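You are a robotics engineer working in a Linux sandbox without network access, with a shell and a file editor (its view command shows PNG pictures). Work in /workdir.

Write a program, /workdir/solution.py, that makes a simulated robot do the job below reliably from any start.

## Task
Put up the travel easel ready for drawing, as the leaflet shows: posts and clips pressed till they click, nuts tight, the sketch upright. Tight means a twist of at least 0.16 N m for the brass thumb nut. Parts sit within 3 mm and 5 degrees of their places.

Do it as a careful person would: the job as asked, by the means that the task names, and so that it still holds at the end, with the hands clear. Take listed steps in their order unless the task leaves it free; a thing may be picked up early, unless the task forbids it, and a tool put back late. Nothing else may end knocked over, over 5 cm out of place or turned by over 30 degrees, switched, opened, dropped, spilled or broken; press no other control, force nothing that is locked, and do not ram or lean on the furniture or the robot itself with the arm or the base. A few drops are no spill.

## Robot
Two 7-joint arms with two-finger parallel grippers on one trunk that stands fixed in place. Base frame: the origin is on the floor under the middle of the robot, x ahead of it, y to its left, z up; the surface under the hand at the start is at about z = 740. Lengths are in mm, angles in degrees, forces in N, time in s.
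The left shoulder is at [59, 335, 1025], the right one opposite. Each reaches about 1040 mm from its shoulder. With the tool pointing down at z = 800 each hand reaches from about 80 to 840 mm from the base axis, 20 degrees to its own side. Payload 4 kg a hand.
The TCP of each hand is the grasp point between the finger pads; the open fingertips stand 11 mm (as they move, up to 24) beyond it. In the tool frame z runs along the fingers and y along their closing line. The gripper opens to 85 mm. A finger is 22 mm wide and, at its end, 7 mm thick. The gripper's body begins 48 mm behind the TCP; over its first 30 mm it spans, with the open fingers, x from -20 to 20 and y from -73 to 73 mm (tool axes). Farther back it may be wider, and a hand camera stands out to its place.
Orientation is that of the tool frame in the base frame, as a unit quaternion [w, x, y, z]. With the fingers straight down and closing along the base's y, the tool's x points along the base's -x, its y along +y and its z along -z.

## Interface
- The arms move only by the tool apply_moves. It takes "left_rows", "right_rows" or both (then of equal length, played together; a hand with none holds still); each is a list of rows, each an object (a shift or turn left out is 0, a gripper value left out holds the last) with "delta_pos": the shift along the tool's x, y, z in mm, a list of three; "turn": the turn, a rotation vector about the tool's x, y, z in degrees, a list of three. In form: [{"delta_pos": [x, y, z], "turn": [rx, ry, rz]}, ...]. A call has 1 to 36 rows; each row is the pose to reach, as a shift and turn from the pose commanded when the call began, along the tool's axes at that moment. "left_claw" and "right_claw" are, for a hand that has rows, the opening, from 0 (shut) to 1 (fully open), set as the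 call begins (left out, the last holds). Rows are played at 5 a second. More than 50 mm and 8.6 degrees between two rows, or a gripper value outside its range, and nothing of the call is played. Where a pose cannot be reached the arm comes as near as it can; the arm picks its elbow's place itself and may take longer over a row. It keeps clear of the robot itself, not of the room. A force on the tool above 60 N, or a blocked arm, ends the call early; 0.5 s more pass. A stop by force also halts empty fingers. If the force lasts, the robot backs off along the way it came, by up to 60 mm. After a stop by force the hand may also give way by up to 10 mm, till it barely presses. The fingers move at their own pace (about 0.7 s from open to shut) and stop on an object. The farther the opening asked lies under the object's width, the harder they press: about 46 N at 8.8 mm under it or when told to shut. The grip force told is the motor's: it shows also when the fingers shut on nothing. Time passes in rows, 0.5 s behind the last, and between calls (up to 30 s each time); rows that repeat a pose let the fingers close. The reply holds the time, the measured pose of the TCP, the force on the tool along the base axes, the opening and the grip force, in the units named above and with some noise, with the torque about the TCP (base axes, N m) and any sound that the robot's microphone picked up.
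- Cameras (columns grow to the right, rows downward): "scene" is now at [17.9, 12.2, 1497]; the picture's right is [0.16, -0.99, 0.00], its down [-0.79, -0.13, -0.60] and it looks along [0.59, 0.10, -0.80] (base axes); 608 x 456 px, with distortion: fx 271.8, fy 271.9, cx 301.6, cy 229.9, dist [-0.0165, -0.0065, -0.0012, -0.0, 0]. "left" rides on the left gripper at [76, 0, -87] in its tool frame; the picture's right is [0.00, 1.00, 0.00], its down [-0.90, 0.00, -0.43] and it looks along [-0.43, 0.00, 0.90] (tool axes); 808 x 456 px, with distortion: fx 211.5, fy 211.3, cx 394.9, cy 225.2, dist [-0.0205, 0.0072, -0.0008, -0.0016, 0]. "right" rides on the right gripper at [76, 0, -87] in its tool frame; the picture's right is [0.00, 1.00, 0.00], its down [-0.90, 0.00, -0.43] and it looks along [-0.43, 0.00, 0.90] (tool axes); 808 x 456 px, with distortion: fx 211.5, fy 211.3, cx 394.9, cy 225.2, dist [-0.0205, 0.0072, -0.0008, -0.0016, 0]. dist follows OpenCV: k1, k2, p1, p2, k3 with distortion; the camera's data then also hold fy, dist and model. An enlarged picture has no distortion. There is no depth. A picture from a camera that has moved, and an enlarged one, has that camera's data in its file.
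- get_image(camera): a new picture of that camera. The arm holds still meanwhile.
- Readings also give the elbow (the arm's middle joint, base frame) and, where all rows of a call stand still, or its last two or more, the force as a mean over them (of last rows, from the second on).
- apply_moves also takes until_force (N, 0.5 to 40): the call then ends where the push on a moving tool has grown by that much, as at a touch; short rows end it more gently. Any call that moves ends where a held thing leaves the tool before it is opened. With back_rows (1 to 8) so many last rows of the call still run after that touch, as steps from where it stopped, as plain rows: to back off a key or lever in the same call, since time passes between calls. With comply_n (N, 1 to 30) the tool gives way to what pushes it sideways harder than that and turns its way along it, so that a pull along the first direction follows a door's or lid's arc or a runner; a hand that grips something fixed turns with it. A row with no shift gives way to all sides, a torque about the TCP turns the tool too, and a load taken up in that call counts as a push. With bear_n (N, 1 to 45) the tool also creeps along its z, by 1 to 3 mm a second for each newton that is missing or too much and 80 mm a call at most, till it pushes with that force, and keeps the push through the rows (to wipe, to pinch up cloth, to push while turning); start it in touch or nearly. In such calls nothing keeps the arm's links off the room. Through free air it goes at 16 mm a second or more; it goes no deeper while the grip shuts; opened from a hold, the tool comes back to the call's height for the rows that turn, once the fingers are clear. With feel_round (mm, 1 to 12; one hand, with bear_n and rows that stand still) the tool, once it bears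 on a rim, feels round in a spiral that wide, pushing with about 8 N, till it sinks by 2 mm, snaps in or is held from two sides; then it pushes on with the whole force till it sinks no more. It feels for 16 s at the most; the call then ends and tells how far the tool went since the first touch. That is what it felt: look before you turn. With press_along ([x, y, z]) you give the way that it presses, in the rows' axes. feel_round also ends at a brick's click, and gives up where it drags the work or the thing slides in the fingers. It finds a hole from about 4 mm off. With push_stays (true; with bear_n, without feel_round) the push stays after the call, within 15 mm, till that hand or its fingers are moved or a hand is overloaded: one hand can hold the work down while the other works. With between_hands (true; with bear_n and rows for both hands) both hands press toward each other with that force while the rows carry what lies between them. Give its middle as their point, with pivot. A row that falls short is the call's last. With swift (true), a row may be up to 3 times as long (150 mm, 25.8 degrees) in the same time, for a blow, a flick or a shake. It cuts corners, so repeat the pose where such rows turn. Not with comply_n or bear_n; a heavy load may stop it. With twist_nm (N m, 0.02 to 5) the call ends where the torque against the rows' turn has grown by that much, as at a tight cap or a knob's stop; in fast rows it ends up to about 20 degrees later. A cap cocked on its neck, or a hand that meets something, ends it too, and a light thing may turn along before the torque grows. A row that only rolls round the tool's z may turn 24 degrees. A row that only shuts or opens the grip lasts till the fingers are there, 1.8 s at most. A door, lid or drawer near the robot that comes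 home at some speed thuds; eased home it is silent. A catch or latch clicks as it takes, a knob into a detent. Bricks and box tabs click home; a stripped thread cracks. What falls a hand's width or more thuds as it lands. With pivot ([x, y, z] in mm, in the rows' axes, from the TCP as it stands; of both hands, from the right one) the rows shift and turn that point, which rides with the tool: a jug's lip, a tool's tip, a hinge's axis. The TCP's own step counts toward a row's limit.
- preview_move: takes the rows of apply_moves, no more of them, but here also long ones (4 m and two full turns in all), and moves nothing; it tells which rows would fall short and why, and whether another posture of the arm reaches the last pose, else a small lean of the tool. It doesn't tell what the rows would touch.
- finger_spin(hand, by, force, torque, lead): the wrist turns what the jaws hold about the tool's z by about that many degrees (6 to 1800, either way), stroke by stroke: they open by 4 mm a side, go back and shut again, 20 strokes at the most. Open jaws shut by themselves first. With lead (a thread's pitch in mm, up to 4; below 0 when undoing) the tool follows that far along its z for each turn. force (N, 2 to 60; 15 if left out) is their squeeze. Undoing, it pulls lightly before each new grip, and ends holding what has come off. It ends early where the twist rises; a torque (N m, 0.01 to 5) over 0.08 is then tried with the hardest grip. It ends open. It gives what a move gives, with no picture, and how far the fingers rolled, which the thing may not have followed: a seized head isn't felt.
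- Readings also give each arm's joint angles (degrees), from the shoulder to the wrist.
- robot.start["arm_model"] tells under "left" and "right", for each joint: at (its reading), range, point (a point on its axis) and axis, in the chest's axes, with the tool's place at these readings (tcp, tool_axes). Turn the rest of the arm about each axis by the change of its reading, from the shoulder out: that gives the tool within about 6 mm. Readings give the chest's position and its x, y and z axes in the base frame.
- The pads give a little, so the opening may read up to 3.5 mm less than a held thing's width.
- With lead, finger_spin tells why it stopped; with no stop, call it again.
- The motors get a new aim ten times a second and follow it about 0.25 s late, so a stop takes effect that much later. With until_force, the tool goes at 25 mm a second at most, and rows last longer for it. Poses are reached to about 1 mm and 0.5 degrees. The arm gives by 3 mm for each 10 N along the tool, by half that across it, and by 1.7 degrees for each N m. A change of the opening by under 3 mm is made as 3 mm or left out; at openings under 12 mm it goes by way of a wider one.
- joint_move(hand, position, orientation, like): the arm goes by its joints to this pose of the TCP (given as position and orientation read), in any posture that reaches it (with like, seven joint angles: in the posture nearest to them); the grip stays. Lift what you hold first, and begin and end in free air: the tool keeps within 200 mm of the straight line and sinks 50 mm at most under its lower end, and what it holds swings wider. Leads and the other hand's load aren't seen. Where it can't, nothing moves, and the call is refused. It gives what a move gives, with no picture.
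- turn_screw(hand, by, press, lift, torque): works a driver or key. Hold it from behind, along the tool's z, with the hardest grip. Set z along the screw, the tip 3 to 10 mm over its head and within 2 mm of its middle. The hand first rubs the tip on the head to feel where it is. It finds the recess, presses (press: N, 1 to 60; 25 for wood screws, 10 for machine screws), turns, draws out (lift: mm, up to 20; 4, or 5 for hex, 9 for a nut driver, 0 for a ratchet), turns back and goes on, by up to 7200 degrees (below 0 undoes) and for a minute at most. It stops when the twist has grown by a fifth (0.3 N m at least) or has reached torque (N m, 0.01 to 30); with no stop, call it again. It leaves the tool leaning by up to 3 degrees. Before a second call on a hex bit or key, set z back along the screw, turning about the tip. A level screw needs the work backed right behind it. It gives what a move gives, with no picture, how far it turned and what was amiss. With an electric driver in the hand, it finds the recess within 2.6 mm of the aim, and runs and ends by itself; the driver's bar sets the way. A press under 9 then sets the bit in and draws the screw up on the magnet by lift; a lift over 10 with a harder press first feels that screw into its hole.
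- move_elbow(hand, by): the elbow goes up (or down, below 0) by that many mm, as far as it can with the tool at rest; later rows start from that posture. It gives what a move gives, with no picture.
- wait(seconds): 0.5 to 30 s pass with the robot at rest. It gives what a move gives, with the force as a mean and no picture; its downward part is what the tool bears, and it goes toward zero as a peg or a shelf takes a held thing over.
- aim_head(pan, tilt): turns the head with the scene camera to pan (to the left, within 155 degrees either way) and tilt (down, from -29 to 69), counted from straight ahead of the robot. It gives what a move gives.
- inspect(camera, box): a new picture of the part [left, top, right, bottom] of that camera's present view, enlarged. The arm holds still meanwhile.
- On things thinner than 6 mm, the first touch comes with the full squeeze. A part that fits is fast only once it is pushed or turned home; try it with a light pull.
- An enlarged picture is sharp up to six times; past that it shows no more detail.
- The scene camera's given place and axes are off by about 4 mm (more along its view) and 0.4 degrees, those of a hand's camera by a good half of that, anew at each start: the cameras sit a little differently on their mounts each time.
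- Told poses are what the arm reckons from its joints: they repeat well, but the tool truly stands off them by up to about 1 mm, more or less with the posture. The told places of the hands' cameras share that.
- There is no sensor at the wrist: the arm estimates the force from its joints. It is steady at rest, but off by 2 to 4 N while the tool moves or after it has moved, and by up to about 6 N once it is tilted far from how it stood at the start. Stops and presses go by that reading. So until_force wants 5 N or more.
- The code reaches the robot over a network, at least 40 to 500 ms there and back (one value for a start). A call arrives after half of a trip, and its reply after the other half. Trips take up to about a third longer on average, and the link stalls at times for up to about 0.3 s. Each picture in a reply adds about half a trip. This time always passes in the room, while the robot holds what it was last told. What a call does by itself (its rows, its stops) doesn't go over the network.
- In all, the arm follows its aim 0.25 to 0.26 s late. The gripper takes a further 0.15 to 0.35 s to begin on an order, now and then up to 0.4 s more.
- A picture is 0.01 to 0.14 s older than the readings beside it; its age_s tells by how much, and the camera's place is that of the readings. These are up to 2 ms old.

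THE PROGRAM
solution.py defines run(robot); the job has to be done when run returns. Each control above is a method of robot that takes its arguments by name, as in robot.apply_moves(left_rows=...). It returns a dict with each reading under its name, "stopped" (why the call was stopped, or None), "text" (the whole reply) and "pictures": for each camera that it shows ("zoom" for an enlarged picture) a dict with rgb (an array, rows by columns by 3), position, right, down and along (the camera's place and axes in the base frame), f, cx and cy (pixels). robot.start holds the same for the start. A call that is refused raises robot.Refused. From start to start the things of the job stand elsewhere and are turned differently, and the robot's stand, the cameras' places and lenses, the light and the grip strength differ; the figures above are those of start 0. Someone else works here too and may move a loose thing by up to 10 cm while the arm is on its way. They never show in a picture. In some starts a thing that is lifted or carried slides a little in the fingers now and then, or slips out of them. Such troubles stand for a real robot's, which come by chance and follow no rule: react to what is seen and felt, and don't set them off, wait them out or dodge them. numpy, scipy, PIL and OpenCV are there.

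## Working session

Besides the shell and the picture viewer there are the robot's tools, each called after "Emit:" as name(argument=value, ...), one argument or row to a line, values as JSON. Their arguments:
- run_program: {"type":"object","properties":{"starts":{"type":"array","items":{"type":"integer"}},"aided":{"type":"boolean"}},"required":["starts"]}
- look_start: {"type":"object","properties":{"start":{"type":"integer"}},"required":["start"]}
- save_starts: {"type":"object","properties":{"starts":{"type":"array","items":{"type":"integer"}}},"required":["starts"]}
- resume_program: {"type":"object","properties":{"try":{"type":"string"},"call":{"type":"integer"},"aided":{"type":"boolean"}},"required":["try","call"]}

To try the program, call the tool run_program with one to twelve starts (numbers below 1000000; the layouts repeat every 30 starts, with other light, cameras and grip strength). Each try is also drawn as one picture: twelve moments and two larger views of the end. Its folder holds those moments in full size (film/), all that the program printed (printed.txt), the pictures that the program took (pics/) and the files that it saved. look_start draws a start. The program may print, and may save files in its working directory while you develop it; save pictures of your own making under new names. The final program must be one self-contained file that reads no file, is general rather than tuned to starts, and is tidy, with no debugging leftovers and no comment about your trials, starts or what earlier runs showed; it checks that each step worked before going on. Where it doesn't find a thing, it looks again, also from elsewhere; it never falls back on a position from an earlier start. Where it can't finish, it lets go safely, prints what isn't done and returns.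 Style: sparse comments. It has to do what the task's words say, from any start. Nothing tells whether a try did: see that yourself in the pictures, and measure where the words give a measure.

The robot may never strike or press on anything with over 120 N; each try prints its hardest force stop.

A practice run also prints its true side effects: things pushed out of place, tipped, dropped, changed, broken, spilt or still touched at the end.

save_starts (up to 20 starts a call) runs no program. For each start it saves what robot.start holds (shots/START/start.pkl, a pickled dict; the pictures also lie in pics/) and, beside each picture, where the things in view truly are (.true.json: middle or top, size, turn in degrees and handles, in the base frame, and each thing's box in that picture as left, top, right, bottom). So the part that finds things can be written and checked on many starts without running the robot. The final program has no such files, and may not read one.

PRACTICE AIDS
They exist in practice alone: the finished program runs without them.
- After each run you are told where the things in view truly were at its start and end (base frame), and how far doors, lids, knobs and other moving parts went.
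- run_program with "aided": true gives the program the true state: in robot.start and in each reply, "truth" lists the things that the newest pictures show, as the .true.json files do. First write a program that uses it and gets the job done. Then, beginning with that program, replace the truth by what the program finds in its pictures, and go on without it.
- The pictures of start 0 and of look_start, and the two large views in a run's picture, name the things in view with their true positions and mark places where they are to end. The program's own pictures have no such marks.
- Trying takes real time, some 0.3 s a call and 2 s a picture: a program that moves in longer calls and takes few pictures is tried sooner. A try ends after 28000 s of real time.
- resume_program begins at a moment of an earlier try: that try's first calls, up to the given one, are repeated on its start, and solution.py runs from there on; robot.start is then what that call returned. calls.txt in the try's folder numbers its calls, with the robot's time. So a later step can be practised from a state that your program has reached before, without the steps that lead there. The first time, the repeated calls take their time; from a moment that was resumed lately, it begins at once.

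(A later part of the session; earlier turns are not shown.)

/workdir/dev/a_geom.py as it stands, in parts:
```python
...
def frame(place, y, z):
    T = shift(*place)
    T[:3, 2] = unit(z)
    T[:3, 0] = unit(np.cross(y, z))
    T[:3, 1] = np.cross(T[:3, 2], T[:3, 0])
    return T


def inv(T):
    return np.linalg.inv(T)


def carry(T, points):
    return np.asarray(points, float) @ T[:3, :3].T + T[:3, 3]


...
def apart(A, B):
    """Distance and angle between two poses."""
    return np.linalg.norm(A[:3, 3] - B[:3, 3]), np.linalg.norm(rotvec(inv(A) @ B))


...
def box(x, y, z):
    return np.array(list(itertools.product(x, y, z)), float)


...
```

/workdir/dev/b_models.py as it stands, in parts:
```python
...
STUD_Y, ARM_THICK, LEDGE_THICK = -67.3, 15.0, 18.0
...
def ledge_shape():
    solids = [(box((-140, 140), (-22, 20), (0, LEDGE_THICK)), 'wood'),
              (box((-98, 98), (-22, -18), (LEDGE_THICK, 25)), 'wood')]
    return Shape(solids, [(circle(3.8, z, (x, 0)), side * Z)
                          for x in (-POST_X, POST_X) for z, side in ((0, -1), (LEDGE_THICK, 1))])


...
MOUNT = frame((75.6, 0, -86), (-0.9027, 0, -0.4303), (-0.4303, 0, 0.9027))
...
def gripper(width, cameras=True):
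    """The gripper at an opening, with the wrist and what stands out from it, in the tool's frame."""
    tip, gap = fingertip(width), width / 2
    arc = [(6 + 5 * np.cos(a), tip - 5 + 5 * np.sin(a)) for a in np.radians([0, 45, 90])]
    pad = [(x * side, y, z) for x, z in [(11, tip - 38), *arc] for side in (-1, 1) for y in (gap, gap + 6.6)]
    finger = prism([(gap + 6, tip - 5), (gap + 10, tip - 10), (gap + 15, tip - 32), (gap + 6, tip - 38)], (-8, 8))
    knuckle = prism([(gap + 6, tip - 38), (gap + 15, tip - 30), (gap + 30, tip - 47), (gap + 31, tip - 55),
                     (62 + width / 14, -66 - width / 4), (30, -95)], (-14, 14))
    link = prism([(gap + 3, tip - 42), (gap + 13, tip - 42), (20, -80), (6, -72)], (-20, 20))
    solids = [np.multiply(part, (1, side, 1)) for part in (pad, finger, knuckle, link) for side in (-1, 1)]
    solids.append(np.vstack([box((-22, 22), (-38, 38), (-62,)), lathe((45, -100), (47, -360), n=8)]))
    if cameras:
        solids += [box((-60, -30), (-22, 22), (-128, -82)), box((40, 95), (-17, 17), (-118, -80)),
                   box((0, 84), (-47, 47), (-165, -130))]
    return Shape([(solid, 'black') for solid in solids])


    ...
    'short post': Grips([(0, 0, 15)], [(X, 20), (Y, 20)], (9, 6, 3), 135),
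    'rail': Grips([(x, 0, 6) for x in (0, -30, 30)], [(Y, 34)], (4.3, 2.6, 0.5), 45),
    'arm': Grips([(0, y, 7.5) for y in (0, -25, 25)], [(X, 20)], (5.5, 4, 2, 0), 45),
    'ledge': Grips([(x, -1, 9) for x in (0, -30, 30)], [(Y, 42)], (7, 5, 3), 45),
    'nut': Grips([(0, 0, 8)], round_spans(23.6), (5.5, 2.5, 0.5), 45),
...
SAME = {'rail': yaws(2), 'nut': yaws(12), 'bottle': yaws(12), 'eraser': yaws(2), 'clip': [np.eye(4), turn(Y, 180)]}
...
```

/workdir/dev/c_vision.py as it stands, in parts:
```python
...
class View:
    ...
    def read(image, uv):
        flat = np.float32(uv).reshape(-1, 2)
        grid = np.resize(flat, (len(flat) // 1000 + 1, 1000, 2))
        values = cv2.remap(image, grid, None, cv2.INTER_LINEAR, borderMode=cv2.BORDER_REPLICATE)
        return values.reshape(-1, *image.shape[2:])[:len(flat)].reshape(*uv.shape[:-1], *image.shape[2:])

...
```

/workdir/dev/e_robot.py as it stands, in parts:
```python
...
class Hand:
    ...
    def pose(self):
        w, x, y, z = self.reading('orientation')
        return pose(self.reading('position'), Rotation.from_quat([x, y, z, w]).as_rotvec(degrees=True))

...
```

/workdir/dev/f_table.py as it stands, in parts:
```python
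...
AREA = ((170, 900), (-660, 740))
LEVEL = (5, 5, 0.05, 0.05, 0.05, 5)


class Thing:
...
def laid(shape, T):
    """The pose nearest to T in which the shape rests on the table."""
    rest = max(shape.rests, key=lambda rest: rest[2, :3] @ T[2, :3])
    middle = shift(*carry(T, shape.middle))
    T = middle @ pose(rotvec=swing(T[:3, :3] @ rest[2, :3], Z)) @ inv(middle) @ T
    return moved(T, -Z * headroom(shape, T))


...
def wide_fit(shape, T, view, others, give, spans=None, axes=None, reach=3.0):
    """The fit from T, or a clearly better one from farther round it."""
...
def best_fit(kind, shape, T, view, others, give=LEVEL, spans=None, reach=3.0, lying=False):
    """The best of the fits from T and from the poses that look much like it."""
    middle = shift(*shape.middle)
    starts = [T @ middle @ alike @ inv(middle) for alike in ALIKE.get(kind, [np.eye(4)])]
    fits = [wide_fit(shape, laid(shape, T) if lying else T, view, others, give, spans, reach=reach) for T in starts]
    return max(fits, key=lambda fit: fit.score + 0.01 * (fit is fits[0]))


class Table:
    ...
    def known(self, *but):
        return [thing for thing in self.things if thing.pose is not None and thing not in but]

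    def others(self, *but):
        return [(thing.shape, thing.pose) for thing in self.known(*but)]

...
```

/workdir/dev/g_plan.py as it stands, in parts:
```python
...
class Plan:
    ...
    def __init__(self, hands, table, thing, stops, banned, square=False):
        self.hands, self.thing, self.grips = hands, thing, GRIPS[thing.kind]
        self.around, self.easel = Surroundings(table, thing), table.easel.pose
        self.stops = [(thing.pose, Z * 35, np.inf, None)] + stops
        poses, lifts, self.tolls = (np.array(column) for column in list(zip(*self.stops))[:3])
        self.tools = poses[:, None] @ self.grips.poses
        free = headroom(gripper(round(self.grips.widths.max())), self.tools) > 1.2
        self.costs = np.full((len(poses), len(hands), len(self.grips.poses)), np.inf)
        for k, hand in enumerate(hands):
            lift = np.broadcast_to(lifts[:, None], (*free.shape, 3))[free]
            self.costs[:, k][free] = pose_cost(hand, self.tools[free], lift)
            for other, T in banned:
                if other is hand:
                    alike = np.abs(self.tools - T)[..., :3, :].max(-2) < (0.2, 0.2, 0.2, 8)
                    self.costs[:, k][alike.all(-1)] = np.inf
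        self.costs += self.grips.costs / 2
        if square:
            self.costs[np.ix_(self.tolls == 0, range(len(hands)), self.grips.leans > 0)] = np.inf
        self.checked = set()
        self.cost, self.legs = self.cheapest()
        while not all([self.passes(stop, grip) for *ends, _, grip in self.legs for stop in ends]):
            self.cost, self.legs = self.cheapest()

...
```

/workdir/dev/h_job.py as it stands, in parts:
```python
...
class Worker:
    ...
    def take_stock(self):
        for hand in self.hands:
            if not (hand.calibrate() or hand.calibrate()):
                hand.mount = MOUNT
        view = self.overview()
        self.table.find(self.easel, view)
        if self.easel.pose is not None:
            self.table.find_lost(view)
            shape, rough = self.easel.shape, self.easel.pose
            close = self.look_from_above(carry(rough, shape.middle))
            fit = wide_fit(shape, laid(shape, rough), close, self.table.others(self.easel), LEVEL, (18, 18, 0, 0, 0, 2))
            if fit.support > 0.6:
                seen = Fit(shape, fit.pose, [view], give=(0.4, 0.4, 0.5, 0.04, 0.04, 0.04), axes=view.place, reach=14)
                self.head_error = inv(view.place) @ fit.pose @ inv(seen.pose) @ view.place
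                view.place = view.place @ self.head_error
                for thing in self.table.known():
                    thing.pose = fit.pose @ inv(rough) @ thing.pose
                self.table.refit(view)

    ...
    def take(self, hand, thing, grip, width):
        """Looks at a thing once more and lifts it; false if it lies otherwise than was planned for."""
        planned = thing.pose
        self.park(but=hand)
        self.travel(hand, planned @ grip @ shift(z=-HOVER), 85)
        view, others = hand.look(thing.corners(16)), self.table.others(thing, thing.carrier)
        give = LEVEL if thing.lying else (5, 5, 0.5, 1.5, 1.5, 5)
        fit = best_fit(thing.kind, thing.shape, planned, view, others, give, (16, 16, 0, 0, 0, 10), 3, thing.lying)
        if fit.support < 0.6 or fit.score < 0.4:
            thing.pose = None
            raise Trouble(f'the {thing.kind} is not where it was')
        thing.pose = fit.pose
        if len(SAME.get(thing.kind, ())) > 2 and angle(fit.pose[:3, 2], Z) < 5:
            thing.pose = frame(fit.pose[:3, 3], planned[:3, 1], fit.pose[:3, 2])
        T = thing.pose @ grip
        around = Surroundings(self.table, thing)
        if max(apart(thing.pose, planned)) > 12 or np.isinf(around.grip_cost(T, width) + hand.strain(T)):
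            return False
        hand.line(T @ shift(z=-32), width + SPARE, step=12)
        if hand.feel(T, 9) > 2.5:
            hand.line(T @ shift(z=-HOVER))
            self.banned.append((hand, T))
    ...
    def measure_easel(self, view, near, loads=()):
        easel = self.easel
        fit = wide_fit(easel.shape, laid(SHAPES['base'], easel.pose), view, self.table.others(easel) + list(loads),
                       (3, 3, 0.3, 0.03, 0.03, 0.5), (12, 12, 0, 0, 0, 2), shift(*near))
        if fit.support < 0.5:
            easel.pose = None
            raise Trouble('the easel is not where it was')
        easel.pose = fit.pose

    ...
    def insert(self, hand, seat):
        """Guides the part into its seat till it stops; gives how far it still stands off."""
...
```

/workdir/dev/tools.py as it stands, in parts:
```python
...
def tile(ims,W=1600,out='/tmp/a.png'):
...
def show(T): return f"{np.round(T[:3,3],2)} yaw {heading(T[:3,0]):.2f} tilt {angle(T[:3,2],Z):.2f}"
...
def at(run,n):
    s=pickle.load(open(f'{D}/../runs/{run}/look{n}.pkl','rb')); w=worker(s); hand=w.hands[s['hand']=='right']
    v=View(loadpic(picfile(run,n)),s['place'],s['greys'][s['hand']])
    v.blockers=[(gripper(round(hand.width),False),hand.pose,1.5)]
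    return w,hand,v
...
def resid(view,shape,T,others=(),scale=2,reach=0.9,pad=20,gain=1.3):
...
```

View /tmp/a.png

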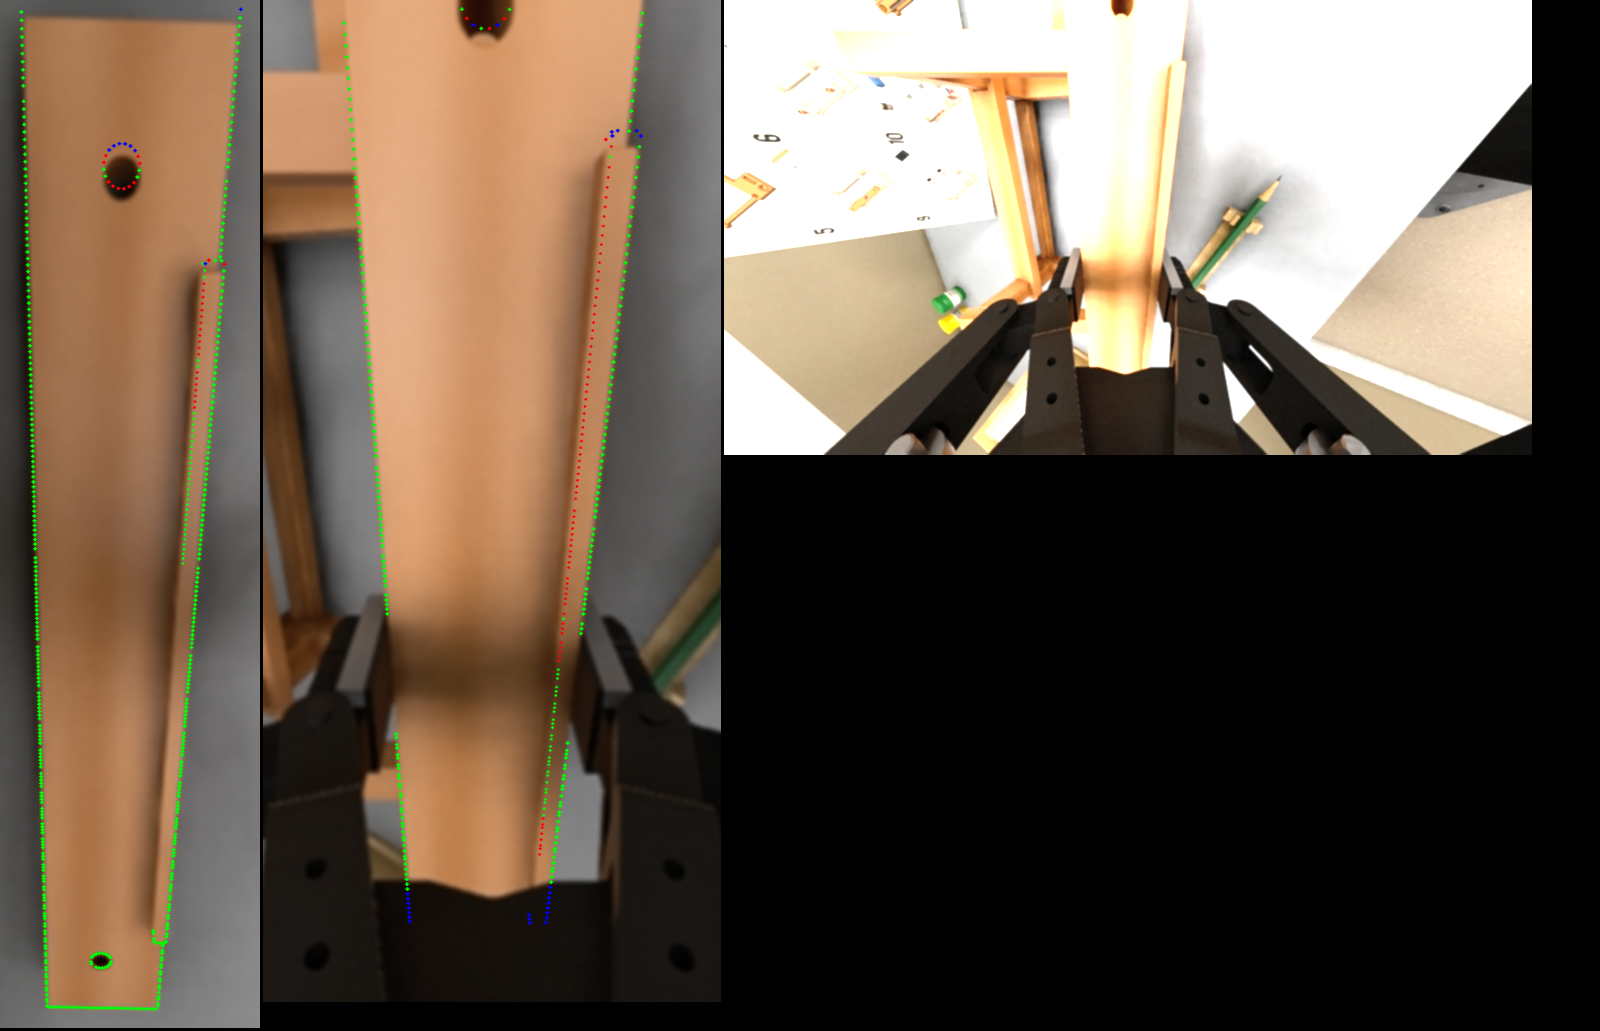

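```bash
cd /workdir/dev; python3 - <<'E'
s=open('b_models.py').read()
s=s.replace("box((-22, 22), (-38, 38), (-62,))","box((-22, 22), (-38, 38), (-56,))")
s=s.replace("box((-98, 98), (-22, -18), (LEDGE_THICK, 25))","box((-98, 98), (-22, -17), (LEDGE_THICK, 25))")
open('b_models.py','w').write(s)
s=open('f_table.py').read()
s=s.replace("LEVEL = (5, 5, 0.05, 0.05, 0.05, 5)\n","LEVEL = (5, 5, 0.05, 0.05, 0.05, 5)\nNEARLY_LEVEL = (5, 5, 0.6, 0.25, 0.25, 5)\n")
open('f_table.py','w').write(s)
s=open('h_job.py').read()
s=s.replace("give = LEVEL if thing.lying else","give = NEARLY_LEVEL if thing.lying else")
s=s.replace("""        thing.pose = fit.pose
        if len(SAME""","""        thing.pose = laid(thing.shape, fit.pose) if thing.lying else fit.pose
        if len(SAME""").replace("frame(fit.pose[:3, 3], planned[:3, 1], fit.pose[:3, 2])","frame(thing.pose[:3, 3], planned[:3, 1], thing.pose[:3, 2])")
s=s.replace("(3, 3, 0.3, 0.03, 0.03, 0.5), (12, 12","(3, 3, 0.6, 0.2, 0.2, 0.5), (12, 12")
open('h_job.py','w').write(s)
s=open('g_plan.py').read()
s=s.replace("""        self.costs += self.grips.costs / 2
""","""        sights = inv(self.grips.poses @ MOUNT)[:, 1:3] @ np.c_[thing.shape.corners, np.ones(len(thing.shape.corners))].T
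        self.costs += self.grips.costs / 2 + 0.8 * (sights.sum(1).min(1) < 0)
""")
open('g_plan.py','w').write(s)
s=open('b_models.py').read()
s=s.replace("for x in (0, -30, 30)], [(Y, 34)]","for x in (0, -28, 28)], [(Y, 34)]").replace("for x in (0, -30, 30)], [(Y, 42)]","for x in (0, -36, 36)], [(Y, 42)]")
open('b_models.py','w').write(s)
E
cat > /tmp/t.py <<'E'
import sys; sys.path.insert(0,'/workdir/dev')
from tools import *
ims=[]
w,h,v=at('017_start1',154)
th=[t for t in w.table.known() if t.kind=='ledge'][0]
f=best_fit(th.kind,th.shape,th.pose,v,[],NEARLY_LEVEL,(16,16,0,0,0,10),3,True); print(f.support,show(f.pose),carry(f.pose,th.shape.middle),f.swell)
ims.append(resid(v,th.shape,f.pose,[],2.4))
P=laid(th.shape,f.pose)
w,h,v=at('017_start1',161); T=h.pose@h.held
f=wide_fit(h.thing.shape,T,v,[],(1.2,.4,1.2,.4,.8,.4),(9,0,9,0,15,0),h.pose); print(round(f.support,2),f.change,round(f.swell,2),apart(T,f.pose))
ims.append(resid(v,th.shape,f.pose,[],2.4,pad=80))
w,h,v=at('017_start1',148); ims.append(resid(v,w.easel.shape,w.easel.pose,w.table.others(w.easel),2))
tile(ims)
E
python3 /tmp/t.py
```

```text
0.9294317451095535 [713.13 400.51 739.64] yaw -4.85 tilt 0.01 [713.05 399.52 752.14] -0.0672345304163457
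0.96 [ 0.78 -0.13  0.05  0.04 -0.12  0.08] -0.04 (np.float64(2.7486295422277514), np.float64(0.15355828343300731))
```

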